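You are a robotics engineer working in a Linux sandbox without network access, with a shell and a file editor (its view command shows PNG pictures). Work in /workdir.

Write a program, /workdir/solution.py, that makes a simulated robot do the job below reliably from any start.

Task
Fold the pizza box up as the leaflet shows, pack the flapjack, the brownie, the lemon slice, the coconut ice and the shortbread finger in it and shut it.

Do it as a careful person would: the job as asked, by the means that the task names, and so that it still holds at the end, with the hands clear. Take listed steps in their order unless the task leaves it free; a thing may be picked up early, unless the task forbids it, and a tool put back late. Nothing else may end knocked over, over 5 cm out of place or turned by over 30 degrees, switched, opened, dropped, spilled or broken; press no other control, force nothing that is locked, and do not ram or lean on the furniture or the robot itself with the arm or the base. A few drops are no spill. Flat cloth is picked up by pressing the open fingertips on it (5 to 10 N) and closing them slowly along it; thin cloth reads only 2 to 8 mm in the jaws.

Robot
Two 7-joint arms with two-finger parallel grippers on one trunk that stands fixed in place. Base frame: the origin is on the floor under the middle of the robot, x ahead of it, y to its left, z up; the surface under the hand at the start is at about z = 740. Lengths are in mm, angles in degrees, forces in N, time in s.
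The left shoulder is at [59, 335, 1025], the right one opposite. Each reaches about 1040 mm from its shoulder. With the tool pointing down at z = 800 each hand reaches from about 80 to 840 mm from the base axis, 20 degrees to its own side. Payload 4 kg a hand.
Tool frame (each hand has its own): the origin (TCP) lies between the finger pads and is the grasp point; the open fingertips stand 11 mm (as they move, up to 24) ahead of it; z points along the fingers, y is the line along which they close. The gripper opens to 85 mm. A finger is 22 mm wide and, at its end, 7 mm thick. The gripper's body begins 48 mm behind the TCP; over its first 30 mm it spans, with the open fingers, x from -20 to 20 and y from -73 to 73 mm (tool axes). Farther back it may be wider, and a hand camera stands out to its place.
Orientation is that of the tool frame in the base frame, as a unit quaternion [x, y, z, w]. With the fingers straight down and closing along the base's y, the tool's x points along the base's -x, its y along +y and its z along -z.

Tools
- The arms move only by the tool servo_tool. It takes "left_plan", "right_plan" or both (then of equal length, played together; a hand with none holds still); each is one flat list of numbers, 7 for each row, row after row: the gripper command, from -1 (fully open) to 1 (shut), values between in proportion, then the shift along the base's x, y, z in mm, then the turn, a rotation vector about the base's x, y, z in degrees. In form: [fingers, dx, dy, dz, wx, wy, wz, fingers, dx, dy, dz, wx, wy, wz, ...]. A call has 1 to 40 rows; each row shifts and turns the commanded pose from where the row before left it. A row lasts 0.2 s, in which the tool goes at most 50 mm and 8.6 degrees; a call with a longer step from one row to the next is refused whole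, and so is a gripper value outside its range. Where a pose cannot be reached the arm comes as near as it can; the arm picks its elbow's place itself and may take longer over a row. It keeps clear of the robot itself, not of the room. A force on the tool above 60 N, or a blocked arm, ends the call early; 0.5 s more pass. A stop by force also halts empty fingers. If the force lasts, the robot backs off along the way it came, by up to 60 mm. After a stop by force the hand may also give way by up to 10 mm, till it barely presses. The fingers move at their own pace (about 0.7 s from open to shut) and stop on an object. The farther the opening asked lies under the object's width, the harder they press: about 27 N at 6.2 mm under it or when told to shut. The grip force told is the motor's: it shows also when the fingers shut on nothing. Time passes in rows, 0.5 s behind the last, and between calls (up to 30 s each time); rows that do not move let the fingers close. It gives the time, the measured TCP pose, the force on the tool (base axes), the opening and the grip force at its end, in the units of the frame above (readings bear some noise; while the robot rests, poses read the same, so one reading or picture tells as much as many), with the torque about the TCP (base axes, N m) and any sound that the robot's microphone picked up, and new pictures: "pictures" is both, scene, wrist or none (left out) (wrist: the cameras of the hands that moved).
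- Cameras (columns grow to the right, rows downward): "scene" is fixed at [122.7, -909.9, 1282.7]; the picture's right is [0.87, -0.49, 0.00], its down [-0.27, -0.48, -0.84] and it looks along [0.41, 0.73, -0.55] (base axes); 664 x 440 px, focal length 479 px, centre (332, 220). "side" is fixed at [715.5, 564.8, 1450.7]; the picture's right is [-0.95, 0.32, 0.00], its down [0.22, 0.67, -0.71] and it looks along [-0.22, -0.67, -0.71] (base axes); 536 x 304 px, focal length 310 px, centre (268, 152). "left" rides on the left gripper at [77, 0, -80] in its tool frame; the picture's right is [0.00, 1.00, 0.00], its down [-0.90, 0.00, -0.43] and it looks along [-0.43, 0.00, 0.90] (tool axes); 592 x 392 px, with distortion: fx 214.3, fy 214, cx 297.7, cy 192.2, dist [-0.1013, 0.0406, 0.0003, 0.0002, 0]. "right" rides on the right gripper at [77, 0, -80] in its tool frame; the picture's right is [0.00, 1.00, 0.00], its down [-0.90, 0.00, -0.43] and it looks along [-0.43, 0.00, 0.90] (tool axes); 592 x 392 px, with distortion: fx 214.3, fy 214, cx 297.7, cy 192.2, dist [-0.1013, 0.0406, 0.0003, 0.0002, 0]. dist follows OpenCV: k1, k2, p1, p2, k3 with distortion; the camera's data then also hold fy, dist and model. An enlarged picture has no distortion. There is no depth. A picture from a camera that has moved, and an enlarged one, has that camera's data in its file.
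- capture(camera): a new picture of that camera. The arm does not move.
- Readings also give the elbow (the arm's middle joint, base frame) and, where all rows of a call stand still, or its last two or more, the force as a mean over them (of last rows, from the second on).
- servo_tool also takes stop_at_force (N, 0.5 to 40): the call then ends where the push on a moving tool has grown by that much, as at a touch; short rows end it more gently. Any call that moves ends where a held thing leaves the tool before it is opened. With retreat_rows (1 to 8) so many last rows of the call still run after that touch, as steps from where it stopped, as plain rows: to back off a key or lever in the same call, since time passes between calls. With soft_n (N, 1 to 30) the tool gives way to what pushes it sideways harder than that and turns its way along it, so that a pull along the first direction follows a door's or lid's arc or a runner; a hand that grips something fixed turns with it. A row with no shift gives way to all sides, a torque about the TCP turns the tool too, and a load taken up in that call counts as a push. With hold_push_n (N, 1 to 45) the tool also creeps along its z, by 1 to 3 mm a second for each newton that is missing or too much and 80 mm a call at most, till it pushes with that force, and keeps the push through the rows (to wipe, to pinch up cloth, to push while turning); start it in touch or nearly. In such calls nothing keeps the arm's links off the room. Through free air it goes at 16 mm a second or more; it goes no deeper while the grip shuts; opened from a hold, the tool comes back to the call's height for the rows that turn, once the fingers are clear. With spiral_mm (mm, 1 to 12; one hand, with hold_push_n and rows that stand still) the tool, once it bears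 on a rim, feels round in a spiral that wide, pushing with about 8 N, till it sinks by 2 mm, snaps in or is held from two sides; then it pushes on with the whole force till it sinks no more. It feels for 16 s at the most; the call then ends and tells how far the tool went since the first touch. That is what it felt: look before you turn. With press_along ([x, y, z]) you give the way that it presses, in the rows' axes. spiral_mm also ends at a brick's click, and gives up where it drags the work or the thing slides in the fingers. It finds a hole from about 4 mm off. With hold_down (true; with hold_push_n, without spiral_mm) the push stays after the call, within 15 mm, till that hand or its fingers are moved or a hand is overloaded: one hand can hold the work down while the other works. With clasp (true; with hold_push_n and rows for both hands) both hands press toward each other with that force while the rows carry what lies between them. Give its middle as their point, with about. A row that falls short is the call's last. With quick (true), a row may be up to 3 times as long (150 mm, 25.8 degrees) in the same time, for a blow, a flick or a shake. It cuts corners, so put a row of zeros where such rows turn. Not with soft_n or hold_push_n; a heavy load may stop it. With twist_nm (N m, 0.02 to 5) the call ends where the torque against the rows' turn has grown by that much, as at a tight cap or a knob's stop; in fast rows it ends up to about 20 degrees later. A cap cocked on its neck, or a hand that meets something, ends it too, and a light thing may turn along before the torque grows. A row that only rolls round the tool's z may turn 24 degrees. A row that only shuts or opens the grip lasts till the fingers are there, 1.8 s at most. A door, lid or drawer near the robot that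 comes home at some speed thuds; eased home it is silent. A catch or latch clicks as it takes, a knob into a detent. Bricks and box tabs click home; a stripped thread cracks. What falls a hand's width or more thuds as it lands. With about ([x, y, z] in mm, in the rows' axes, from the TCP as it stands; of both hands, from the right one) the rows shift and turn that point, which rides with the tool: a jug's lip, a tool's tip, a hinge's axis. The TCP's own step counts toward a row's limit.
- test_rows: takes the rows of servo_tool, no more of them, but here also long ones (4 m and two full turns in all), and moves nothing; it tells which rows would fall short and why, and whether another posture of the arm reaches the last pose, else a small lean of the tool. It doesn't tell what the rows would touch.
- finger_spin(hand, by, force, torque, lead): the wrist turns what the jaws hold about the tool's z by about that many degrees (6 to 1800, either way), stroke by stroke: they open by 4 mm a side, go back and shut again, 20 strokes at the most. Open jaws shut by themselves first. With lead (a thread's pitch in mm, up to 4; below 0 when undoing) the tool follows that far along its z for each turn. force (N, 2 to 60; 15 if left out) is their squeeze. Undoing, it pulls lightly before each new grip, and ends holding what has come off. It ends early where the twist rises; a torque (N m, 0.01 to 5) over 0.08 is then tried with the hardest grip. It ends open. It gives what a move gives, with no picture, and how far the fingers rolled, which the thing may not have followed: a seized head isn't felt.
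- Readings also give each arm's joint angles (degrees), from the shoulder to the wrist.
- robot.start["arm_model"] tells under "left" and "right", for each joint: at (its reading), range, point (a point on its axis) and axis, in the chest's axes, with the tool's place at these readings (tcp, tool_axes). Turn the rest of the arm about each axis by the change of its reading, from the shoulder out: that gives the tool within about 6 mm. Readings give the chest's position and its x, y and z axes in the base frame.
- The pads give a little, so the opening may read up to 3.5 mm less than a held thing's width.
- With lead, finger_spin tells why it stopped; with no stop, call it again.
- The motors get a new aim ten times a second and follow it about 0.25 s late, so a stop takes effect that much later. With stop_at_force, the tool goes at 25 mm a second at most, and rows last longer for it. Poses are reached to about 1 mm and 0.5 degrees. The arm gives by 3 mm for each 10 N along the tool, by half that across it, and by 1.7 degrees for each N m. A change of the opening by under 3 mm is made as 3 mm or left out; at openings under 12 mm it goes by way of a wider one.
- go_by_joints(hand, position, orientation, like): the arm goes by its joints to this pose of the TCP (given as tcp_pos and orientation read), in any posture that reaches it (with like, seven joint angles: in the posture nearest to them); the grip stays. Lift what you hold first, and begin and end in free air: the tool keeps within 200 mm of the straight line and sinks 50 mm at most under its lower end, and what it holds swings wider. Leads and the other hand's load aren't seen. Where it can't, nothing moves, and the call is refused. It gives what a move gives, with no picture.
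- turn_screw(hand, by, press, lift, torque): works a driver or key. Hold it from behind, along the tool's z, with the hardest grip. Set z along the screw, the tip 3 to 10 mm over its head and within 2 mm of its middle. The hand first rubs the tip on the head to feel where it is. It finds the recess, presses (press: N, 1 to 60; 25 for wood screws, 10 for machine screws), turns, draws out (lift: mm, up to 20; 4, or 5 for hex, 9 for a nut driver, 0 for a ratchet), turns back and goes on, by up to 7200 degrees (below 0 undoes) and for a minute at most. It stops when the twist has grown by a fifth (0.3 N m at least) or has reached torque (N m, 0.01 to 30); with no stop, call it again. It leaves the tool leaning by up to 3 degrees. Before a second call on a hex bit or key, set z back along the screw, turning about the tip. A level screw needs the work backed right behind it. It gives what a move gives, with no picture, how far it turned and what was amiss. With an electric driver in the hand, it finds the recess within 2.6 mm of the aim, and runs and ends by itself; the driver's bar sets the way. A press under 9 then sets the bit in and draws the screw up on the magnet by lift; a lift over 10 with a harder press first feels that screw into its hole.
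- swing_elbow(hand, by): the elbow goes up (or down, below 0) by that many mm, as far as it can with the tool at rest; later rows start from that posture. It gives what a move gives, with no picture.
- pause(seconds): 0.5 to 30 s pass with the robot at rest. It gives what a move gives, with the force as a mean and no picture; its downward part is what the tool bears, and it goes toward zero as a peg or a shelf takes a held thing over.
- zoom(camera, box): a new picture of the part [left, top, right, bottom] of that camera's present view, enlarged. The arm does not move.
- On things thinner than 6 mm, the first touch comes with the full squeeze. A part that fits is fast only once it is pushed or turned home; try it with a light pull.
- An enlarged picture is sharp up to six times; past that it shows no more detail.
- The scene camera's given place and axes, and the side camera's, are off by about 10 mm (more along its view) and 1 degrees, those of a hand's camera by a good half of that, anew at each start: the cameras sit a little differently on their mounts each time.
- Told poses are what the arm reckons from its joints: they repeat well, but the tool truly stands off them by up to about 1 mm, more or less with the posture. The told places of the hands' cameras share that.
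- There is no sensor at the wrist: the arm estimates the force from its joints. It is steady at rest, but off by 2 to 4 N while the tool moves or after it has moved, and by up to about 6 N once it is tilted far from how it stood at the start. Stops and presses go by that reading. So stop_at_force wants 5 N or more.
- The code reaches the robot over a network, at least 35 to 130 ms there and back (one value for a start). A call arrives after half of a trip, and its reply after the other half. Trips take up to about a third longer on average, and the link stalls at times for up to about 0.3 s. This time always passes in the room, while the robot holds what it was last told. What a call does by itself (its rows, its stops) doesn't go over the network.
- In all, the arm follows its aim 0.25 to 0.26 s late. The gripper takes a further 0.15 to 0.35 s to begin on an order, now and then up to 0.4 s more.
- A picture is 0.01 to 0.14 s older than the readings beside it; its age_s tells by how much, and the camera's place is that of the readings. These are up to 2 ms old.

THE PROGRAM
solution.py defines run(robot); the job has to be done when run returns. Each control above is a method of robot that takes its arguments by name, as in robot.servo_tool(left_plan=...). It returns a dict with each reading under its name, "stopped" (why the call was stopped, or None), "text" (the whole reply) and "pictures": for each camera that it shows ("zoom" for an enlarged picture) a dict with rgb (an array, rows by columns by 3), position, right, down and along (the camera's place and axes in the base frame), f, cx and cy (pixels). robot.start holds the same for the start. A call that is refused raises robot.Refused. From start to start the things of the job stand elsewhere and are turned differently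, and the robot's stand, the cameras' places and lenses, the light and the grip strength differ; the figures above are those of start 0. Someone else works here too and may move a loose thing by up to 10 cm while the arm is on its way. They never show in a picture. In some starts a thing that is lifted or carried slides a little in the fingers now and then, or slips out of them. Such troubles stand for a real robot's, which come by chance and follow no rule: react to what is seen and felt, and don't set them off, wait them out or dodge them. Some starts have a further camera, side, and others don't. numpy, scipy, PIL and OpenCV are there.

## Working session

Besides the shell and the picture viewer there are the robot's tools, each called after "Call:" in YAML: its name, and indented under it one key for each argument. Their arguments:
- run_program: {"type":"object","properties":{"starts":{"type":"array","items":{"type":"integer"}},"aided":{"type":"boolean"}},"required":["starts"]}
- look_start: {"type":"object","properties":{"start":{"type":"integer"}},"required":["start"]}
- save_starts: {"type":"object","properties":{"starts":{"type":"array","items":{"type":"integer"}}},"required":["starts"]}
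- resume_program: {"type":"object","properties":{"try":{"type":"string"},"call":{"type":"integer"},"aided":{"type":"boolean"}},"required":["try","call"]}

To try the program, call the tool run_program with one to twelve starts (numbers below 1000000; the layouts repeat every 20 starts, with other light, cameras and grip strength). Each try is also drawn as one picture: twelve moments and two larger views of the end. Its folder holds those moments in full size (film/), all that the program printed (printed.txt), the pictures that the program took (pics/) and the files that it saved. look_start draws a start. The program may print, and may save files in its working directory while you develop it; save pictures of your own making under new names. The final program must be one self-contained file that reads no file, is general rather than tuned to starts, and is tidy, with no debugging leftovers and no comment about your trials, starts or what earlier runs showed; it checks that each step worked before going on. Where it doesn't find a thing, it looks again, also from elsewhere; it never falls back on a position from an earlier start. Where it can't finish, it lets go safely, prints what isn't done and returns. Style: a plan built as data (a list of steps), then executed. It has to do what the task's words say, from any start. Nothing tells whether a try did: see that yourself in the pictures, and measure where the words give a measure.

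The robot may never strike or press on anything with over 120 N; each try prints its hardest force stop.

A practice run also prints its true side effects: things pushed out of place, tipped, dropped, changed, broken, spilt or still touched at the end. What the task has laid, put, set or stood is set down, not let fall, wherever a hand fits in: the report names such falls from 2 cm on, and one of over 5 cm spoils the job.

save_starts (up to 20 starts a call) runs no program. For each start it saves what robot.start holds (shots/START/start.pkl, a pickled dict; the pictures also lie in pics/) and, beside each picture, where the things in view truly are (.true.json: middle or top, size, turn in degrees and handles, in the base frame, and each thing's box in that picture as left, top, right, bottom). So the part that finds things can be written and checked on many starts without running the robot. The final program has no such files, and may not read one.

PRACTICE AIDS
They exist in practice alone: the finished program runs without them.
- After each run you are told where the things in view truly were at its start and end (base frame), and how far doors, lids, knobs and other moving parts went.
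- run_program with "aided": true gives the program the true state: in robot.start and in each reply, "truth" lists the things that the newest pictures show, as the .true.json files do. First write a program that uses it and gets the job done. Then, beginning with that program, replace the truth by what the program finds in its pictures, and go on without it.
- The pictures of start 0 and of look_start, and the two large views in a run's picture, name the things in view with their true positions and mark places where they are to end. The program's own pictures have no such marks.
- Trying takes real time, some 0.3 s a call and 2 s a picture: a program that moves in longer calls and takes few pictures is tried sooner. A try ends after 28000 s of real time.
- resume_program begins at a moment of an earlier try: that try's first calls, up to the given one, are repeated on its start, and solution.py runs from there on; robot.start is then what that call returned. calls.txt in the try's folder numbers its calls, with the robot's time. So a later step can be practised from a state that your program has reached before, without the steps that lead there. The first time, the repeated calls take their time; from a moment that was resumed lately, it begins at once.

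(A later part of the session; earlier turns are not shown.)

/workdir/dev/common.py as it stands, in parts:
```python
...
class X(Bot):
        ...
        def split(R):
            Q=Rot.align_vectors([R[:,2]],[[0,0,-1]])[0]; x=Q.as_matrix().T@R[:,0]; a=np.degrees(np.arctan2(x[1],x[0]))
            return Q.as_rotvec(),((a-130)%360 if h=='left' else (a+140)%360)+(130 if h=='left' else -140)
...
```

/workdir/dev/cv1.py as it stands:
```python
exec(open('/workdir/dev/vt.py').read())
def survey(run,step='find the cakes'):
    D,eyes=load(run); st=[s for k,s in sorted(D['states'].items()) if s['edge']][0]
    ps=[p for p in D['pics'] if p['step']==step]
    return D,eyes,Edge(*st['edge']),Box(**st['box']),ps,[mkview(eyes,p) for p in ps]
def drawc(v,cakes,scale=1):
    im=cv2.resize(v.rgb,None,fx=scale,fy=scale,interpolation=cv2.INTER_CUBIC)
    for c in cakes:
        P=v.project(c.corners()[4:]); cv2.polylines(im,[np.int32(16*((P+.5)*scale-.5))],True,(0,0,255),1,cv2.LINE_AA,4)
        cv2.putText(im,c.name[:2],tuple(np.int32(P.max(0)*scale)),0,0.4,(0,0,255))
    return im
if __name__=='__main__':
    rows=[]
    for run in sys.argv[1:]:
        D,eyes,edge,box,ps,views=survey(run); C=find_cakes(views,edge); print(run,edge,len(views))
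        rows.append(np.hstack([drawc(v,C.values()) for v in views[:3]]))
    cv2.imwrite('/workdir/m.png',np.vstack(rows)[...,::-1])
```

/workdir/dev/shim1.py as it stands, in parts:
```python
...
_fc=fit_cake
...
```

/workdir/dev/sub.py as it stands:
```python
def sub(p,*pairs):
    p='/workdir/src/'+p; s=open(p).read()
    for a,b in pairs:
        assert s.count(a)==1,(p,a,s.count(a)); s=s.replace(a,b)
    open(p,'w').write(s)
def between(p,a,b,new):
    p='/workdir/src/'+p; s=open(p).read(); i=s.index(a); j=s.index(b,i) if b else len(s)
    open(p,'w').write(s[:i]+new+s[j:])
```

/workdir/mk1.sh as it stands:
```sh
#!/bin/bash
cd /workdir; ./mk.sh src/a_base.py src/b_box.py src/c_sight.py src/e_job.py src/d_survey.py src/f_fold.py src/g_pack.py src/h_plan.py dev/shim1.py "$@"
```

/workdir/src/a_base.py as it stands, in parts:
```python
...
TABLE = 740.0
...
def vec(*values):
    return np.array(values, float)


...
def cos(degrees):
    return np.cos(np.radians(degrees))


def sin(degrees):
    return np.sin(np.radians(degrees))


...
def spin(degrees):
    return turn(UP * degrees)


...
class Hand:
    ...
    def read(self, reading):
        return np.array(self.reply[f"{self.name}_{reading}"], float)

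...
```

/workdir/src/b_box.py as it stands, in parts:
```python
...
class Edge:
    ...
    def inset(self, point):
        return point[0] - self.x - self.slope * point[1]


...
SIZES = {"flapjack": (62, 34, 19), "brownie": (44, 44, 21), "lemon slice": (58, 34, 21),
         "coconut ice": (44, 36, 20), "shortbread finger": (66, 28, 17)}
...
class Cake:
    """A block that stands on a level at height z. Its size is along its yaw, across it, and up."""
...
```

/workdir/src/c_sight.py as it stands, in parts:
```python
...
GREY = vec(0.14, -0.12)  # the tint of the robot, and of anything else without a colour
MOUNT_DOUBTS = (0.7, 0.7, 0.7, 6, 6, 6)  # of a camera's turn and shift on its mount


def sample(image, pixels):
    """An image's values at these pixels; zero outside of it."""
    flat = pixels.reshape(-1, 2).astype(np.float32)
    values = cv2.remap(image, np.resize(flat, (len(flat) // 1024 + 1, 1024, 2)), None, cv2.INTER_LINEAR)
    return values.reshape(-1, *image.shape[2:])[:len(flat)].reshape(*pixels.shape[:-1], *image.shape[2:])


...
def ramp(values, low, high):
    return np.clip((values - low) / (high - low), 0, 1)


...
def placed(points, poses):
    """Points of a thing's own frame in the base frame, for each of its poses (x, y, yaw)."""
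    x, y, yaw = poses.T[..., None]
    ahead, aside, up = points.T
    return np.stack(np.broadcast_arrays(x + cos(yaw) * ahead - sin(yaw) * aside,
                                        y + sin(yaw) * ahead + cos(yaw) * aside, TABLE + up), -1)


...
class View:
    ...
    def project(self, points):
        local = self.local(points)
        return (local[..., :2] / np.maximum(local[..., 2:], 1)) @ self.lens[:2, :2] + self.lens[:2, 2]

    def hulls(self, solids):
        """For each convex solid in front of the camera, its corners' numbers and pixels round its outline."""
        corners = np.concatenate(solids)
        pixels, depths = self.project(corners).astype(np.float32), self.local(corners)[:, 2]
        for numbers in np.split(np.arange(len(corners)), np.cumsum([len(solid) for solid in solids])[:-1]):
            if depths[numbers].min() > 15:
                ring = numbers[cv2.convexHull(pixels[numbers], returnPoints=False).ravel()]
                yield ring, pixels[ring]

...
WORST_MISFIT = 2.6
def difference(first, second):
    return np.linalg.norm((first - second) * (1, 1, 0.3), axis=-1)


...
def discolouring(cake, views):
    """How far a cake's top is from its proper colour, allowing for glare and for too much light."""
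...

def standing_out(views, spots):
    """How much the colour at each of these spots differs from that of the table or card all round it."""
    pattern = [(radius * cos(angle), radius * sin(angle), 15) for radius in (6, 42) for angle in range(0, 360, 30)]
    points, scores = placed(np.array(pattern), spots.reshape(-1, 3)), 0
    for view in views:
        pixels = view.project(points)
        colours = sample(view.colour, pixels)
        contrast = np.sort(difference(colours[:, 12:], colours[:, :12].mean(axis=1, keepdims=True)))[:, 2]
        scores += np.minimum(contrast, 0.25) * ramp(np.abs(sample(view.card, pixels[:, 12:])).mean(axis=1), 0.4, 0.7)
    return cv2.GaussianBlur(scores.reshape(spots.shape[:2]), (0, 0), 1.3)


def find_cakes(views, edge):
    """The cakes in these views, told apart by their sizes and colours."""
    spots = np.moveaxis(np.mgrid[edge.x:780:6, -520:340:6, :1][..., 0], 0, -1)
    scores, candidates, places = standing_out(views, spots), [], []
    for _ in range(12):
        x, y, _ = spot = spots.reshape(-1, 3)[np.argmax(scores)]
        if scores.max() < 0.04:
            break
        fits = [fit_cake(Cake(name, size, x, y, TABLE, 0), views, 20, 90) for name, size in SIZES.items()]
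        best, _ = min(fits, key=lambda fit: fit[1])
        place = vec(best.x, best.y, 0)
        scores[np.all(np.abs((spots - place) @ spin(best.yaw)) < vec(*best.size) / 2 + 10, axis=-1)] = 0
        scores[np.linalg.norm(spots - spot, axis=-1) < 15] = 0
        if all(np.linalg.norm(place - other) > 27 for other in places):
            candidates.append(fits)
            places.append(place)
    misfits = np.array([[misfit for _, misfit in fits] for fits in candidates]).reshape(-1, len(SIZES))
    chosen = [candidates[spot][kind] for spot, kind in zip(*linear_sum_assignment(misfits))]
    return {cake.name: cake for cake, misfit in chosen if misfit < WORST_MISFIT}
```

```bash
cd /workdir; cat > /tmp/e.py <<'E'
import sys; sys.path.insert(0,'/workdir/dev')
from sub import *
sub('c_sight.py',
('''MOUNT_DOUBTS = (0.7, 0.7, 0.7, 6, 6, 6)  # of a camera's turn and shift on its mount
''','''MOUNT_DOUBTS = (0.7, 0.7, 0.7, 6, 6, 6)  # of a camera's turn and shift on its mount
FINGERS_DOWN = 0.22  # the tangent under a camera's axis from which on the open fingers are in its way
'''),
('''    def hulls(self, solids):''','''    def shows(self, points, radius):
        """Whether all within `radius` of each of these points is in the picture and clear of the fingers."""
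        local = self.local(points)
        depth = np.maximum(local[..., 2:], 1)
        lowest = -self.lens[:2, 2] / self.lens[0, 0]
        highest = vec(-lowest[0], FINGERS_DOWN)
        return np.all((local[..., :2] - radius > lowest * depth) & (local[..., :2] + radius < highest * depth), axis=-1)

    def hulls(self, solids):'''))
between('c_sight.py','def standing_out',None,'''def standing_out(views, spots):
    """How much the colour at each of these spots differs from that of the table or card all round it."""
    pattern = [(radius * cos(angle), radius * sin(angle), 15) for radius in (6, 42) for angle in range(0, 360, 30)]
    points, scores, count = placed(np.array(pattern), spots.reshape(-1, 3)), 0, 0
    for view in views:
        pixels, shown = view.project(points), view.shows(points.mean(axis=1), 35)
        colours = sample(view.colour, pixels)
        contrast = np.sort(difference(colours[:, 12:], colours[:, :12].mean(axis=1, keepdims=True)))[:, 2]
        plain = ramp(np.abs(sample(view.card, pixels[:, 12:])).mean(axis=1), 0.4, 0.7)
        scores, count = scores + shown * plain * np.minimum(contrast, 0.25), count + shown
    return cv2.GaussianBlur((scores / np.maximum(count, 2)).reshape(spots.shape[:2]), (0, 0), 1.3)


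def find_cakes(views, edge):
    """The cakes that show in at least two of these views, told apart by their sizes and colours."""
    spots = np.moveaxis(np.mgrid[edge.x + 12:edge.x + 500:6, -420:400:6, :1][..., 0], 0, -1)
    scores, candidates, places = standing_out(views, spots), [], []
    for _ in range(14):
        x, y, _ = spot = spots.reshape(-1, 3)[np.argmax(scores)]
        if scores.max() < 0.02:
            break
        scores[np.linalg.norm(spots - spot, axis=-1) < 15] = 0
        showing = [view for view in views if view.shows(vec(x, y, TABLE + 15), 35)]
        if len(showing) < 2:
            continue
        fits = [fit_cake(Cake(name, size, x, y, TABLE, 0), showing, 20, 90) for name, size in SIZES.items()]
        best, _ = min(fits, key=lambda fit: fit[1])
        place = vec(best.x, best.y, 0)
        scores[np.all(np.abs((spots - place) @ spin(best.yaw)) < vec(*best.size) / 2 + 10, axis=-1)] = 0
        if edge.inset(place) > 12 and all(np.linalg.norm(place - other) > 27 for other in places):
            candidates.append(fits)
            places.append(place)
    misfits = np.array([[min(misfit, WORST_MISFIT) for _, misfit in fits] for fits in candidates])
    chosen = [candidates[spot][kind] for spot, kind in zip(*linear_sum_assignment(misfits.reshape(-1, len(SIZES))))]
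    return {cake.name: cake for cake, misfit in chosen if misfit < WORST_MISFIT}
''')
E
python /tmp/e.py; cat > dev/cv3.py <<'E'
exec(open('/workdir/dev/cv1.py').read().split("if __name__")[0])
_lsa=linear_sum_assignment; _fc=fit_cake; ALL=[]
def fit_cake(c,v,a,b):
    r=_fc(c,v,a,b); ALL.append((r[0],r[1],discolouring(r[0],v),len(v))); return r
for run in sys.argv[1:]:
    D,eyes,edge,box,ps,views=survey(run); T={}
    for p in ps: T.update(p['truth'])
    ALL.clear(); t=time.time(); C=find_cakes(views,edge); print(run,len(views),f'{time.time()-t:.1f}s',len(C))
    for i in range(0,len(ALL),5):
        F=ALL[i:i+5]; b=min(F,key=lambda f:f[1]); n=min((np.hypot(*(vec(b[0].x,b[0].y)-T[n]['centre'][:2])),n) for n in SIZES if n in T)
        ok=any(c is f[0] for f in F for c in C.values())
        if b[1]<3.4: print(f"   {'*' if ok else ' '} {b[0].x:.0f},{b[0].y:.0f} v{b[3]} true {n[1][:2]} e{n[0]:.0f} |",' '.join(f"{f[0].name[:2]} {f[1]:.1f}/{f[2]:.2f}" for f in F))
E
python dev/cv3.py 060_start1 060_start2 060_start3 060_start4 067_start5 067_start6 067_start7 067_start8 067_start9 067_start10
```

```text
060_start1 3 6.7s 5
   * 510,140 v3 true br e1 | fl 3.2/0.40 br 1.0/0.05 le 3.4/0.49 co 3.1/0.54 sh 3.0/0.31
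   * 424,116 v3 true fl e2 | fl 1.1/0.03 br 3.0/0.39 le 1.9/0.24 co 3.7/0.65 sh 2.7/0.40
   * 592,169 v3 true le e3 | fl 1.2/0.04 br 3.5/0.47 le 1.3/0.08 co 4.0/0.60 sh 2.3/0.23
   * 377,27 v3 true sh e1 | fl 2.3/0.18 br 3.9/0.35 le 2.0/0.07 co 3.7/0.37 sh 1.6/0.03
   * 621,32 v3 true co e2 | fl 3.1/0.36 br 2.4/0.30 le 2.8/0.32 co 1.1/0.04 sh 3.1/0.28
     592,169 v3 true le e3 | fl 1.2/0.04 br 3.5/0.47 le 1.3/0.08 co 3.7/0.55 sh 2.3/0.23
     589,168 v3 true le e1 | fl 1.4/0.04 br 3.7/0.48 le 1.5/0.08 co 4.0/0.60 sh 2.5/0.15
     434,108 v3 true fl e13 | fl 1.7/0.02 br 3.2/0.39 le 2.4/0.22 co 3.8/0.65 sh 2.5/0.14
     424,116 v3 true fl e2 | fl 1.1/0.03 br 3.0/0.39 le 1.9/0.24 co 3.7/0.65 sh 2.7/0.40
     509,134 v3 true br e6 | fl 3.2/0.39 br 1.4/0.02 le 3.4/0.48 co 3.6/0.51 sh 3.1/0.24
     589,158 v3 true le e10 | fl 2.2/0.08 br 3.8/0.46 le 2.0/0.06 co 4.0/0.56 sh 3.0/0.26
     518,136 v3 true br e10 | fl 3.3/0.38 br 2.0/0.04 le 3.4/0.44 co 3.7/0.50 sh 3.0/0.31
     425,110 v3 true fl e5 | fl 1.3/0.02 br 3.0/0.39 le 2.3/0.23 co 3.8/0.65 sh 2.8/0.38
     381,404 v2 true fl e292 | fl 3.8/0.36 br 3.0/0.14 le 3.5/0.30 co 3.5/0.26 sh 3.3/0.24
060_start2 3 6.3s 5
   * 492,114 v3 true br e1 | fl 3.0/0.33 br 1.0/0.06 le 3.5/0.48 co 2.9/0.52 sh 3.5/0.40
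   * 571,177 v3 true le e2 | fl 1.6/0.11 br 3.7/0.48 le 1.4/0.07 co 3.8/0.56 sh 2.3/0.24
   * 593,68 v3 true co e1 | fl 3.1/0.35 br 2.6/0.37 le 3.1/0.36 co 1.1/0.04 sh 3.2/0.29
   * 373,212 v2 true sh e2 | fl 2.3/0.18 br 3.7/0.33 le 2.0/0.07 co 3.4/0.33 sh 1.6/0.02
   * 313,25 v3 true fl e2 | fl 1.1/0.04 br 3.2/0.40 le 1.7/0.18 co 3.7/0.59 sh 2.3/0.30
     313,25 v3 true fl e2 | fl 1.1/0.04 br 3.1/0.40 le 1.7/0.18 co 3.7/0.59 sh 2.3/0.30
     373,212 v2 true sh e2 | fl 2.3/0.18 br 3.7/0.33 le 2.0/0.07 co 3.4/0.33 sh 1.6/0.02
     568,176 v3 true le e4 | fl 1.6/0.11 br 3.8/0.50 le 1.5/0.08 co 3.8/0.56 sh 3.0/0.22
     335,30 v3 true fl e21 | fl 2.7/0.16 br 3.4/0.40 le 2.6/0.14 co 4.1/0.60 sh 2.8/0.16
     373,206 v3 true sh e5 | fl 2.5/0.17 br 3.7/0.32 le 2.1/0.07 co 3.5/0.32 sh 1.9/0.02
     571,177 v3 true le e2 | fl 1.6/0.11 br 3.7/0.48 le 1.4/0.07 co 3.7/0.53 sh 2.3/0.24
     572,170 v3 true le e6 | fl 2.1/0.11 br 3.8/0.50 le 2.0/0.07 co 3.9/0.55 sh 2.8/0.25
     527,416 v2 true le e244 | fl 4.1/0.41 br 3.0/0.16 le 3.9/0.41 co 3.4/0.29 sh 3.6/0.32
     593,68 v3 true co e1 | fl 3.3/0.37 br 2.6/0.37 le 3.1/0.36 co 1.1/0.04 sh 3.4/0.33
060_start3 3 4.1s 4
   * 431,212 v2 true fl e3 | fl 1.5/0.11 br 3.1/0.36 le 1.6/0.14 co 3.3/0.48 sh 2.2/0.18
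   * 350,-31 v3 true co e3 | fl 3.4/0.39 br 2.5/0.33 le 3.2/0.37 co 1.3/0.03 sh 3.3/0.32
   * 416,48 v3 true br e1 | fl 3.9/0.43 br 1.8/0.13 le 3.6/0.39 co 2.4/0.23 sh 3.3/0.24
   * 537,84 v3 true sh e1 | fl 2.2/0.14 br 3.8/0.33 le 2.3/0.12 co 3.8/0.40 sh 1.6/0.04
     439,200 v3 true fl e11 | fl 2.1/0.09 br 3.3/0.36 le 2.1/0.13 co 3.5/0.48 sh 2.4/0.19
     305,342 v2 true fl e185 | fl 3.6/0.31 br 3.3/0.18 le 3.5/0.27 co 3.6/0.28 sh 2.8/0.15
     338,382 v2 true fl e198 | fl 4.1/0.40 br 3.3/0.18 le 4.1/0.37 co 3.6/0.28 sh 3.5/0.27
     353,-31 v3 true co e1 | fl 3.4/0.38 br 2.5/0.33 le 3.3/0.38 co 1.3/0.03 sh 3.4/0.31
     493,358 v2 true fl e161 | fl 4.0/0.42 br 2.6/0.09 le 4.1/0.45 co 3.6/0.34 sh 3.7/0.34
     478,367 v2 true fl e164 | fl 4.1/0.43 br 2.7/0.10 le 4.1/0.44 co 3.6/0.34 sh 3.7/0.35
     432,212 v3 true fl e3 | fl 1.5/0.11 br 3.1/0.36 le 1.6/0.13 co 3.3/0.47 sh 2.1/0.18
060_start4 3 6.1s 5
   * 408,-18 v3 true br e1 | fl 3.1/0.36 br 0.9/0.03 le 3.6/0.48 co 2.7/0.45 sh 3.0/0.31
   * 443,74 v3 true fl e1 | fl 1.1/0.04 br 3.1/0.42 le 1.9/0.26 co 3.8/0.67 sh 2.7/0.40
   * 374,166 v3 true co e3 | fl 3.6/0.44 br 2.7/0.33 le 3.2/0.41 co 1.4/0.02 sh 3.6/0.37
   * 608,-6 v3 true le e1 | fl 1.8/0.15 br 3.5/0.41 le 1.5/0.08 co 3.4/0.45 sh 2.2/0.17
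   * 331,-23 v3 true sh e1 | fl 2.5/0.19 br 3.7/0.32 le 2.4/0.15 co 3.7/0.39 sh 1.7/0.02
     336,-25 v3 true sh e4 | fl 3.2/0.26 br 2.8/0.19 le 2.4/0.15 co 3.7/0.39 sh 2.5/0.08
     608,-6 v3 true le e1 | fl 1.8/0.15 br 3.6/0.42 le 1.4/0.08 co 3.5/0.46 sh 2.2/0.17
     603,-6 v3 true le e5 | fl 2.1/0.14 br 3.6/0.42 le 1.7/0.07 co 4.0/0.50 sh 2.5/0.16
     377,165 v3 true co e1 | fl 3.6/0.44 br 2.7/0.33 le 3.2/0.41 co 1.4/0.02 sh 3.5/0.35
     443,74 v3 true fl e1 | fl 1.1/0.04 br 3.1/0.42 le 1.9/0.26 co 3.8/0.66 sh 2.7/0.40
     377,164 v3 true co e1 | fl 3.6/0.44 br 2.7/0.33 le 3.2/0.41 co 1.4/0.02 sh 3.5/0.36
     408,-14 v3 true br e3 | fl 2.8/0.28 br 1.2/0.03 le 2.5/0.20 co 3.0/0.45 sh 2.1/0.11
     430,34 v3 true fl e41 | fl 2.8/0.28 br 3.3/0.42 le 2.5/0.20 co 4.4/0.68 sh 2.1/0.11
     405,-18 v3 true br e2 | fl 3.1/0.36 br 1.1/0.03 le 3.1/0.37 co 2.7/0.45 sh 3.0/0.31
067_start5 3 5.7s 5
   * 431,121 v3 true br e1 | fl 3.3/0.37 br 1.2/0.04 le 3.2/0.40 co 2.6/0.38 sh 3.3/0.32
   * 347,32 v3 true fl e1 | fl 1.7/0.11 br 3.2/0.37 le 1.7/0.12 co 3.3/0.47 sh 2.1/0.16
   * 411,228 v2 true le e2 | fl 2.2/0.16 br 3.6/0.42 le 1.8/0.08 co 3.6/0.45 sh 2.1/0.09
   * 308,-44 v3 true co e3 | fl 2.7/0.27 br 2.7/0.26 le 2.5/0.24 co 1.9/0.11 sh 2.8/0.23
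   * 545,178 v3 true sh e1 | fl 2.5/0.16 br 4.0/0.34 le 2.4/0.13 co 3.8/0.36 sh 1.8/0.05
     421,221 v2 true le e10 | fl 3.0/0.18 br 3.9/0.45 le 2.3/0.06 co 4.2/0.52 sh 3.2/0.18
     431,122 v3 true br e1 | fl 3.3/0.37 br 1.2/0.04 le 3.2/0.40 co 2.6/0.38 sh 3.3/0.32
     355,32 v3 true fl e7 | fl 2.1/0.11 br 3.3/0.38 le 2.1/0.12 co 3.5/0.48 sh 2.6/0.18
     411,228 v2 true le e2 | fl 2.2/0.16 br 3.6/0.42 le 1.8/0.08 co 3.7/0.46 sh 2.1/0.09
     313,-44 v3 true co e2 | fl 3.0/0.29 br 2.8/0.26 le 2.6/0.25 co 2.3/0.11 sh 3.1/0.26
     439,118 v3 true br e9 | fl 3.3/0.37 br 2.1/0.07 le 3.3/0.38 co 3.3/0.38 sh 3.1/0.27
     500,352 v2 true le e153 | fl 3.9/0.34 br 3.2/0.17 le 4.0/0.37 co 3.5/0.26 sh 3.4/0.23
067_start6 3 3.9s 3
   * 435,159 v3 true fl e1 | fl 1.4/0.07 br 3.2/0.41 le 1.7/0.13 co 3.5/0.53 sh 2.3/0.25
   * 278,90 v3 true br e2 | fl 3.1/0.39 br 1.8/0.12 le 2.9/0.33 co 2.3/0.26 sh 2.6/0.20
   * 404,248 v2 true le e1 | fl 2.1/0.18 br 3.8/0.47 le 1.6/0.04 co 3.9/0.49 sh 2.0/0.10
     404,248 v2 true le e1 | fl 2.1/0.18 br 3.8/0.47 le 1.6/0.04 co 4.0/0.51 sh 2.0/0.10
     435,159 v3 true fl e1 | fl 1.4/0.07 br 3.2/0.41 le 1.7/0.13 co 3.5/0.53 sh 2.3/0.25
     406,237 v2 true le e10 | fl 2.6/0.16 br 3.8/0.47 le 2.4/0.06 co 3.9/0.51 sh 2.9/0.21
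     432,152 v3 true fl e7 | fl 1.8/0.07 br 3.3/0.40 le 2.0/0.13 co 3.7/0.55 sh 2.5/0.24
     505,-286 v2 true sh e360 | fl 3.5/0.23 br 3.7/0.27 le 3.2/0.17 co 4.1/0.39 sh 3.0/0.09
     291,-306 v2 true br e396 | fl 3.6/0.23 br 4.0/0.28 le 3.4/0.18 co 4.1/0.37 sh 3.0/0.05
     449,155 v3 true fl e15 | fl 2.5/0.11 br 3.3/0.40 le 2.5/0.10 co 3.7/0.55 sh 2.7/0.09
067_start7 3 6.3s 5
   * 538,211 v2 true co e1 | fl 3.2/0.35 br 2.6/0.31 le 3.1/0.33 co 1.4/0.03 sh 3.2/0.28
   * 615,44 v3 true le e1 | fl 1.5/0.08 br 4.0/0.50 le 1.5/0.08 co 4.0/0.58 sh 2.4/0.24
   * 468,134 v3 true br e2 | fl 3.7/0.40 br 2.1/0.17 le 3.3/0.33 co 2.3/0.22 sh 3.2/0.22
   * 397,67 v3 true fl e1 | fl 1.6/0.12 br 3.2/0.35 le 1.6/0.11 co 3.5/0.47 sh 2.1/0.18
   * 617,190 v2 true sh e1 | fl 2.4/0.18 br 3.7/0.34 le 2.2/0.09 co 3.7/0.37 sh 1.6/0.03
     490,406 v2 true co e202 | fl 4.0/0.41 br 3.0/0.13 le 4.1/0.41 co 3.5/0.29 sh 3.7/0.31
     419,68 v3 true fl e22 | fl 3.0/0.16 br 3.3/0.36 le 2.6/0.10 co 3.5/0.48 sh 2.8/0.11
     471,421 v2 true co e222 | fl 4.2/0.41 br 2.9/0.13 le 4.1/0.40 co 3.8/0.27 sh 3.8/0.31
     617,190 v3 true sh e1 | fl 2.3/0.15 br 3.8/0.33 le 2.1/0.05 co 3.7/0.36 sh 1.7/0.03
     432,406 v2 true co e223 | fl 4.2/0.39 br 3.4/0.15 le 4.2/0.37 co 3.8/0.27 sh 3.5/0.26
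     538,212 v3 true co e2 | fl 3.3/0.35 br 2.7/0.31 le 3.0/0.32 co 1.4/0.01 sh 3.2/0.27
     540,206 v3 true co e4 | fl 3.3/0.35 br 2.7/0.31 le 3.0/0.32 co 1.8/0.02 sh 3.2/0.27
     606,38 v3 true le e10 | fl 2.5/0.08 br 4.0/0.50 le 2.3/0.06 co 4.1/0.56 sh 3.2/0.15
     469,134 v3 true br e3 | fl 3.9/0.41 br 2.1/0.17 le 3.5/0.34 co 2.4/0.22 sh 3.3/0.22
067_start8 3 5.7s 4
   * 591,127 v3 true co e1 | fl 3.3/0.37 br 2.6/0.32 le 3.1/0.35 co 1.3/0.02 sh 3.4/0.31
   * 430,192 v3 true br e2 | fl 3.7/0.40 br 2.1/0.16 le 3.5/0.37 co 2.3/0.21 sh 3.2/0.21
   * 528,48 v3 true fl e1 | fl 1.3/0.07 br 3.2/0.37 le 1.6/0.12 co 3.6/0.52 sh 2.1/0.20
   * 367,97 v3 true le e1 | fl 2.1/0.16 br 3.8/0.42 le 1.6/0.03 co 3.7/0.44 sh 2.0/0.08
     332,316 v2 true br e157 | fl 4.1/0.36 br 3.3/0.18 le 4.1/0.35 co 3.6/0.27 sh 3.5/0.21
     367,97 v3 true le e1 | fl 2.1/0.16 br 3.8/0.41 le 1.6/0.03 co 3.7/0.42 sh 2.0/0.08
     620,326 v2 true co e203 | fl 3.6/0.42 br 2.2/0.06 le 3.9/0.47 co 3.6/0.40 sh 3.6/0.42
     579,315 v2 true co e189 | fl 4.5/0.42 br 3.1/0.09 le 4.6/0.46 co 4.2/0.38 sh 4.2/0.39
     366,318 v2 true br e139 | fl 4.2/0.37 br 3.3/0.15 le 4.1/0.35 co 3.7/0.26 sh 3.6/0.22
     431,192 v3 true br e3 | fl 3.9/0.42 br 2.1/0.16 le 3.5/0.37 co 2.4/0.21 sh 3.2/0.21
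     565,312 v2 true br e182 | fl 4.4/0.42 br 3.2/0.09 le 4.6/0.46 co 4.2/0.37 sh 4.2/0.39
     511,315 v2 true br e147 | fl 4.5/0.40 br 3.4/0.11 le 4.6/0.42 co 4.2/0.32 sh 4.2/0.34
     371,98 v3 true le e3 | fl 2.3/0.16 br 3.8/0.42 le 1.8/0.02 co 3.8/0.45 sh 2.2/0.09
067_start9 3 4.2s 4
   * 566,40 v3 true br e1 | fl 3.6/0.39 br 1.5/0.10 le 3.1/0.32 co 2.2/0.26 sh 3.2/0.24
   * 402,112 v3 true co e1 | fl 2.9/0.25 br 2.7/0.31 le 2.7/0.17 co 1.7/0.08 sh 2.5/0.16
   * 321,118 v3 true fl e1 | fl 1.9/0.15 br 3.0/0.30 le 1.7/0.10 co 2.8/0.30 sh 2.0/0.13
   * 487,130 v3 true le e1 | fl 2.0/0.15 br 3.5/0.35 le 1.6/0.05 co 2.9/0.25 sh 1.9/0.05
     342,114 v3 true fl e23 | fl 2.8/0.18 br 3.2/0.31 le 2.5/0.12 co 3.0/0.33 sh 2.5/0.10
     310,342 v2 true fl e224 | fl 3.5/0.28 br 3.6/0.23 le 3.2/0.19 co 3.6/0.27 sh 2.9/0.14
     586,364 v2 true le e255 | fl 4.0/0.45 br 2.4/0.06 le 4.1/0.48 co 3.9/0.45 sh 3.5/0.35
     565,368 v2 true le e251 | fl 4.0/0.44 br 2.5/0.06 le 4.2/0.49 co 4.0/0.44 sh 3.9/0.44
     522,367 v2 true le e241 | fl 4.0/0.44 br 3.1/0.10 le 4.1/0.48 co 4.2/0.34 sh 4.4/0.40
067_start10 3 6.8s 5
   * 550,290 v2 true br e2 | fl 3.1/0.38 br 1.2/0.05 le 3.1/0.43 co 2.6/0.40 sh 3.2/0.36
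   * 393,169 v3 true fl e1 | fl 1.6/0.09 br 3.4/0.43 le 1.6/0.09 co 3.8/0.56 sh 2.4/0.23
   * 473,190 v3 true le e1 | fl 2.0/0.11 br 3.9/0.48 le 1.7/0.04 co 3.7/0.44 sh 2.3/0.11
   * 615,43 v3 true co e3 | fl 3.1/0.29 br 2.6/0.32 le 2.9/0.26 co 1.4/0.04 sh 3.1/0.23
   * 614,189 v3 true sh e0 | fl 2.5/0.15 br 3.7/0.33 le 2.1/0.03 co 3.2/0.25 sh 1.9/0.05
     473,188 v3 true le e2 | fl 2.3/0.10 br 4.0/0.47 le 1.8/0.04 co 3.9/0.44 sh 2.3/0.11
     614,189 v3 true sh e0 | fl 2.5/0.15 br 3.7/0.33 le 2.1/0.03 co 3.8/0.35 sh 1.9/0.05
     551,284 v2 true br e8 | fl 3.2/0.38 br 1.6/0.06 le 3.1/0.42 co 3.2/0.40 sh 3.2/0.35
     419,157 v3 true fl e29 | fl 2.6/0.17 br 3.9/0.39 le 2.1/0.05 co 4.0/0.56 sh 2.3/0.12
     473,188 v3 true le e2 | fl 2.1/0.11 br 4.0/0.47 le 1.8/0.04 co 4.0/0.48 sh 2.3/0.11
     544,290 v2 true br e6 | fl 3.1/0.37 br 1.9/0.08 le 3.1/0.38 co 3.0/0.39 sh 2.9/0.25
     612,182 v3 true sh e7 | fl 3.3/0.21 br 3.9/0.36 le 2.3/0.04 co 3.8/0.35 sh 2.5/0.06
     393,169 v3 true fl e1 | fl 1.6/0.09 br 3.5/0.43 le 1.6/0.09 co 3.8/0.56 sh 2.4/0.23
     388,169 v3 true fl e5 | fl 1.8/0.09 br 3.5/0.44 le 1.9/0.09 co 3.6/0.53 sh 2.5/0.22
```

```bash
cd /workdir; cat > /tmp/e.py <<'E'
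import sys; sys.path.insert(0,'/workdir/dev')
from sub import *
sub('c_sight.py',
("plain = ramp(np.abs(sample(view.card, pixels[:, 12:])).mean(axis=1), 0.4, 0.7)",
 "plain = ramp(sample(view.table + np.maximum(view.card, 0), pixels[:, 12:]).mean(axis=1), 0.45, 0.7)"),
("vec(*best.size) / 2 + 10","vec(*best.size) / 2 + 22"))
E
python /tmp/e.py; python dev/cv3.py 060_start1 060_start2 060_start3 060_start4 067_start5 067_start6 067_start7 067_start8 067_start9 067_start10 | grep -v '\*' ; cat dev/cv2_.py
```

```text
060_start1 3 5.6s 5
     387,-69 v3 true sh e96 | fl 3.6/0.25 br 3.6/0.28 le 3.3/0.18 co 4.0/0.39 sh 2.8/0.07
     574,-82 v3 true co e122 | fl 3.8/0.27 br 4.5/0.44 le 3.3/0.17 co 4.1/0.38 sh 2.8/0.07
     404,-26 v3 true sh e59 | fl 3.7/0.24 br 3.8/0.28 le 3.4/0.18 co 4.3/0.40 sh 3.3/0.22
     448,-39 v3 true sh e97 | fl 3.7/0.24 br 3.8/0.28 le 3.4/0.18 co 4.3/0.40 sh 3.1/0.08
     602,-148 v2 true co e181 | fl 3.2/0.25 br 3.9/0.27 le 3.0/0.19 co 4.5/0.39 sh 3.0/0.11
060_start2 3 6.3s 5
     512,-306 v2 true co e383 | fl 3.5/0.26 br 3.5/0.26 le 3.7/0.31 co 3.8/0.39 sh 2.6/0.07
     313,14 v3 true fl e12 | fl 3.5/0.36 br 3.4/0.36 le 3.2/0.30 co 4.0/0.54 sh 2.6/0.20
     311,-13 v3 true fl e39 | fl 3.5/0.36 br 3.5/0.41 le 3.2/0.30 co 3.5/0.36 sh 2.9/0.23
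     369,32 v3 true fl e55 | fl 3.7/0.35 br 4.1/0.43 le 3.5/0.29 co 3.7/0.36 sh 3.0/0.16
     578,-56 v3 true co e125 | fl 3.7/0.27 br 3.6/0.26 le 3.2/0.17 co 4.0/0.38 sh 2.7/0.05
     306,-22 v3 true fl e49 | fl 3.6/0.36 br 3.5/0.41 le 3.3/0.30 co 3.5/0.34 sh 3.1/0.22
     557,-12 v3 true co e88 | fl 3.6/0.24 br 4.3/0.42 le 3.3/0.16 co 4.0/0.38 sh 2.6/0.02
060_start3 3 4.8s 5
     394,-323 v2 true co e295 | fl 3.6/0.24 br 3.8/0.29 le 3.7/0.26 co 4.0/0.35 sh 2.7/0.05
     456,-72 v3 true co e111 | fl 3.5/0.23 br 3.5/0.28 le 3.2/0.16 co 4.0/0.39 sh 2.8/0.04
060_start4 3 9.2s 5
     338,-236 v2 true sh e213 | fl 3.6/0.24 br 3.9/0.28 le 3.3/0.18 co 4.1/0.38 sh 2.8/0.04
     545,-189 v2 true le e192 | fl 3.4/0.23 br 3.5/0.27 le 3.1/0.18 co 4.0/0.38 sh 2.7/0.04
     510,-161 v2 true br e177 | fl 3.6/0.22 br 3.8/0.27 le 3.3/0.18 co 4.3/0.38 sh 2.8/0.05
     358,-201 v2 true sh e180 | fl 3.7/0.22 br 3.7/0.27 le 3.5/0.18 co 4.2/0.39 sh 2.9/0.05
     379,-186 v2 true sh e169 | fl 3.6/0.22 br 3.9/0.27 le 3.4/0.17 co 4.2/0.39 sh 3.0/0.07
067_start5 3 9.2s 5
     600,-153 v2 true co e309 | fl 3.6/0.25 br 3.7/0.28 le 3.3/0.18 co 4.0/0.38 sh 2.7/0.04
     443,-44 v3 true fl e121 | fl 3.6/0.23 br 4.5/0.43 le 3.4/0.18 co 4.1/0.37 sh 2.9/0.04
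     573,-99 v3 true fl e260 | fl 3.5/0.23 br 3.7/0.28 le 3.3/0.18 co 4.1/0.38 sh 3.0/0.07
     404,-64 v3 true co e95 | fl 3.3/0.22 br 3.6/0.28 le 3.1/0.19 co 3.9/0.37 sh 2.8/0.04
067_start6 3 5.2s 3
     505,-286 v2 true sh e360 | fl 3.5/0.23 br 3.7/0.27 le 3.2/0.17 co 4.1/0.39 sh 3.0/0.09
     291,-306 v2 true br e396 | fl 3.6/0.23 br 4.0/0.28 le 3.4/0.18 co 4.1/0.37 sh 3.0/0.05
     244,39 v3 true br e60 | fl 3.3/0.29 br 3.7/0.36 le 3.1/0.23 co 3.8/0.35 sh 3.0/0.20
     323,-389 v2 true br e481 | fl 3.7/0.25 br 4.3/0.33 le 3.5/0.21 co 4.1/0.32 sh 3.1/0.08
     427,12 v3 true fl e147 | fl 3.6/0.22 br 3.8/0.27 le 3.5/0.17 co 4.2/0.36 sh 2.8/0.03
067_start7 3 5.5s 5
     542,-330 v2 true le e381 | fl 3.7/0.27 br 3.6/0.27 le 3.3/0.18 co 3.8/0.35 sh 2.7/0.07
     365,-10 v3 true fl e84 | fl 3.4/0.26 br 4.2/0.38 le 3.1/0.20 co 4.1/0.36 sh 2.9/0.16
     581,-69 v3 true le e118 | fl 3.6/0.25 br 3.5/0.26 le 3.2/0.18 co 4.0/0.37 sh 2.7/0.04
     556,-34 v3 true le e97 | fl 3.7/0.24 br 3.8/0.27 le 3.4/0.21 co 4.2/0.37 sh 2.8/0.03
     403,-7 v3 true fl e75 | fl 3.7/0.28 br 4.1/0.37 le 3.5/0.22 co 3.8/0.31 sh 2.8/0.03
067_start8 3 5.1s 4
     349,-328 v2 true fl e417 | fl 3.6/0.23 br 3.9/0.27 le 3.4/0.18 co 4.3/0.37 sh 2.9/0.05
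     557,-314 v2 true sh e321 | fl 3.6/0.25 br 3.7/0.28 le 3.3/0.18 co 4.1/0.38 sh 2.9/0.07
     492,13 v3 true fl e50 | fl 3.4/0.30 br 3.9/0.40 le 3.1/0.25 co 3.6/0.33 sh 3.1/0.23
     376,-420 v2 true fl e493 | fl 3.7/0.25 br 4.6/0.39 le 3.5/0.19 co 4.3/0.33 sh 2.8/0.03
067_start9 3 3.3s 4
     565,-262 v2 true br e303 | fl 3.4/0.24 br 3.5/0.27 le 3.0/0.12 co 3.6/0.28 sh 2.7/0.07
     339,-314 v2 true br e421 | fl 3.6/0.22 br 3.9/0.27 le 3.1/0.10 co 3.9/0.26 sh 2.9/0.04
     503,-16 v3 true br e84 | fl 4.1/0.38 br 3.7/0.26 le 3.1/0.10 co 3.7/0.26 sh 3.3/0.23
067_start10 3 7.9s 5
     468,23 v3 true co e151 | fl 3.8/0.24 br 4.4/0.40 le 3.4/0.17 co 4.1/0.36 sh 2.8/0.03
     610,186 v3 true sh e5 | fl 2.5/0.15 br 3.7/0.33 le 2.1/0.03 co 3.2/0.25 sh 2.5/0.06
     343,-104 v3 true fl e278 | fl 4.0/0.24 br 4.1/0.30 le 3.7/0.18 co 4.3/0.35 sh 3.2/0.05
     618,-89 v3 true co e132 | fl 3.5/0.23 br 4.3/0.38 le 3.2/0.17 co 4.0/0.35 sh 2.7/0.04
     585,9 v3 true co e48 | fl 3.7/0.27 br 3.9/0.36 le 3.4/0.20 co 3.8/0.34 sh 3.2/0.16
     502,-334 v2 true co e394 | fl 3.5/0.22 br 3.8/0.29 le 3.2/0.16 co 3.9/0.39 sh 2.8/0.03
     424,8 v3 true fl e165 | fl 3.6/0.22 br 3.8/0.29 le 3.3/0.17 co 4.0/0.36 sh 2.7/0.02
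import glob,re,os
exec(open('/workdir/dev/cv1.py').read().split("if __name__")[0])
def spots():
    out=[]
    for d in sorted(glob.glob('/workdir/runs/0*/')):
        run=d.split('/')[-2]
        if not (run[:3] in ('043','058','060','067') or int(run[:3])>=68) or not os.path.exists(d+'data.pkl'): continue
        L=re.findall(r'\[(\d+)\] (\w{4}) misfit',open(d+'log.txt').read())
        if not L: continue
        D,eyes=load(run); P={p['n']:p for p in D['pics']}
        for n,k in L:
            p=P.get(int(n)); name=next(s for s in SIZES if s.startswith(k))
            if not p or name not in p['truth']: continue
            t=p['truth'][name]; z=TABLE+CARD*(t['foot_top_z'][0]>741.5)
            out.append((run,int(n),Cake(name,SIZES[name],*t['centre'][:2],z,t['yaw']),mkview(eyes,p),Box(**p['box'])))
    return out
def bench(S,show=0):
    rng=np.random.default_rng(0); R={}; bad=[]
    for run,n,t,v,box in S:
        c,m=fit_cake(replace(t,x=t.x+rng.uniform(-5,5),y=t.y+rng.uniform(-5,5),yaw=t.yaw+rng.uniform(-6,6)),[v],20,20)
        e=np.hypot(c.x-t.x,c.y-t.y); R.setdefault((t.name[:4],t.z>741),[]).append((e,abs(wrap(c.yaw-t.yaw)),m,discolouring(c,[v]))); bad.append((e,run,n,c,t,v))
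    for k in sorted(R):
        A=np.array(R[k]); print(k,len(A),'err',*[f'{np.mean(A[:,i]):.2f}/{np.max(A[:,i]):.2f}' for i in range(4)])
    ims=[]
    for e,run,n,c,t,v in sorted(bad,key=lambda b:-b[0])[:show]:
        im=drawc(v,[c],2); P=v.project(t.corners())
        for ring in (P[:4],P[4:]): cv2.polylines(im,[np.int32(16*((ring+.5)*2-.5))],True,(0,255,0),1,cv2.LINE_AA,4)
        x,y=np.int32(2*P.mean(0)); im=np.pad(im,((200,200),(200,200),(0,0)))[y+50:y+350,x+50:x+350].copy(); cv2.putText(im,f'{run} {n} e{e:.0f}',(2,12),0,0.45,(255,255,255)); ims.append(im)
    if show: cv2.imwrite('/workdir/m.png',np.vstack([np.hstack(ims[i:i+4]) for i in range(0,show,4)])[...,::-1])
if __name__=='__main__': bench(spots(),8)
```

```bash
cd /workdir; grep -h misfit runs/0{43,58,60,67}_*/log.txt | awk '$4>2.2' | head -20; cat > dev/cv4.py <<'E'
exec(open('/workdir/dev/cv2_.py').read().split("if __name__")[0])
S=spots(); rng=np.random.default_rng(0); R={}; E={}
for run,n,t,v,box in S:
    ms={}
    for k,size in SIZES.items():
        ms[k]=fit_cake(replace(t,name=k,size=size,x=t.x+rng.uniform(-3,3),y=t.y+rng.uniform(-3,3)),[v],20,20)[1]
    R.setdefault((t.name[:4],t.z>741),[]).append([ms[k]-(ms[t.name] if k!=t.name else 0) for k in SIZES])
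for k in sorted(R):
    A=np.array(R[k]); print(k,len(A),*[f'{n[:2]} {A[:,i].min():.2f}..{A[:,i].max():.2f}' for i,n in enumerate(SIZES)])
E
python dev/cv4.py
```

```text
Traceback (most recent call last):
  File "/workdir/dev/cv4.py", line 1, in <module>
    exec(open('/workdir/dev/cv2_.py').read().split("if __name__")[0])
    ~~~~^^^^^^^^^^^^^^^^^^^^^^^^^^^^^^^^^^^^^^^^^^^^^^^^^^^^^^^^^^^^^
  File "<string>", line 2
    exec(open('/workdir/dev/cv1.py').read().split("
                                                  ^
SyntaxError: unterminated string literal (detected at line 2)
```

```bash
cd /workdir; sed -i "1s/.*/exec(open('\/workdir\/dev\/cv2_.py').read().rsplit('\\\\nif __name__',1)[0])/" dev/cv4.py; head -1 dev/cv4.py; python dev/cv4.py; grep -h misfit runs/0{43,58,60,67}_*/log.txt | sed 's/.*misfit//' | sort -rn | head -8
```

```text
exec(open('/workdir/dev/cv2_.py').read().rsplit('\nif __name__',1)[0])
('brow', False) 10 fl 0.88..2.41 br 0.80..1.60 le 1.48..2.47 co 1.68..2.13 sh 1.30..2.34
('brow', True) 16 fl 0.64..1.83 br 1.73..2.38 le 1.19..2.34 co 1.76..2.27 sh 1.14..2.12
('coco', False) 10 fl 1.22..2.50 br 1.22..1.66 le 1.17..2.36 co 0.88..1.22 sh 1.18..2.38
('coco', True) 10 fl 2.26..2.68 br 1.34..1.60 le 1.92..2.55 co 0.88..0.98 sh 1.93..2.20
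('flap', False) 12 fl 0.70..0.93 br 2.08..2.25 le 0.60..0.97 co 2.11..3.13 sh 1.41..1.92
('flap', True) 11 fl 1.31..1.60 br 1.35..1.75 le 0.79..1.03 co 2.29..2.98 sh 1.58..1.86
('lemo', False) 14 fl -0.42..0.55 br 2.21..2.54 le 1.19..1.55 co 1.43..2.65 sh 0.61..1.10
('lemo', True) 10 fl -0.51..0.38 br 2.02..2.56 le 1.32..1.63 co 1.91..2.57 sh 0.91..1.12
('shor', False) 12 fl 0.69..1.04 br 2.00..2.19 le 0.46..0.94 co 1.51..2.45 sh 1.35..1.68
('shor', True) 12 fl 0.75..1.17 br 1.32..2.07 le 0.57..0.93 co 1.59..2.43 sh 1.06..1.50
 2.18 d=[-3.2  8.  -2.5] err=[-2.4  5.2]
 2.17 d=[-0.5  1.  -7.2] err=[-2.8 -0.7]
 2.15 d=[-2.5 -0.8  1.8] err=[-2.9 -0.7]
 2.11 d=[1.2 4.2 4. ] err=[0.8 5. ]
 2.11 d=[ 0.2  6.  -0.2] err=[0.7 6.3]
 2.09 d=[ 1.   9.5 -7.5] err=[-2.3  5.4]
 2.04 d=[-6.5  3.8  1.8] err=[-4.1  2.2]
 2.00 d=[-5.   1.2 -0.5] err=[-3.4  0.5]
```

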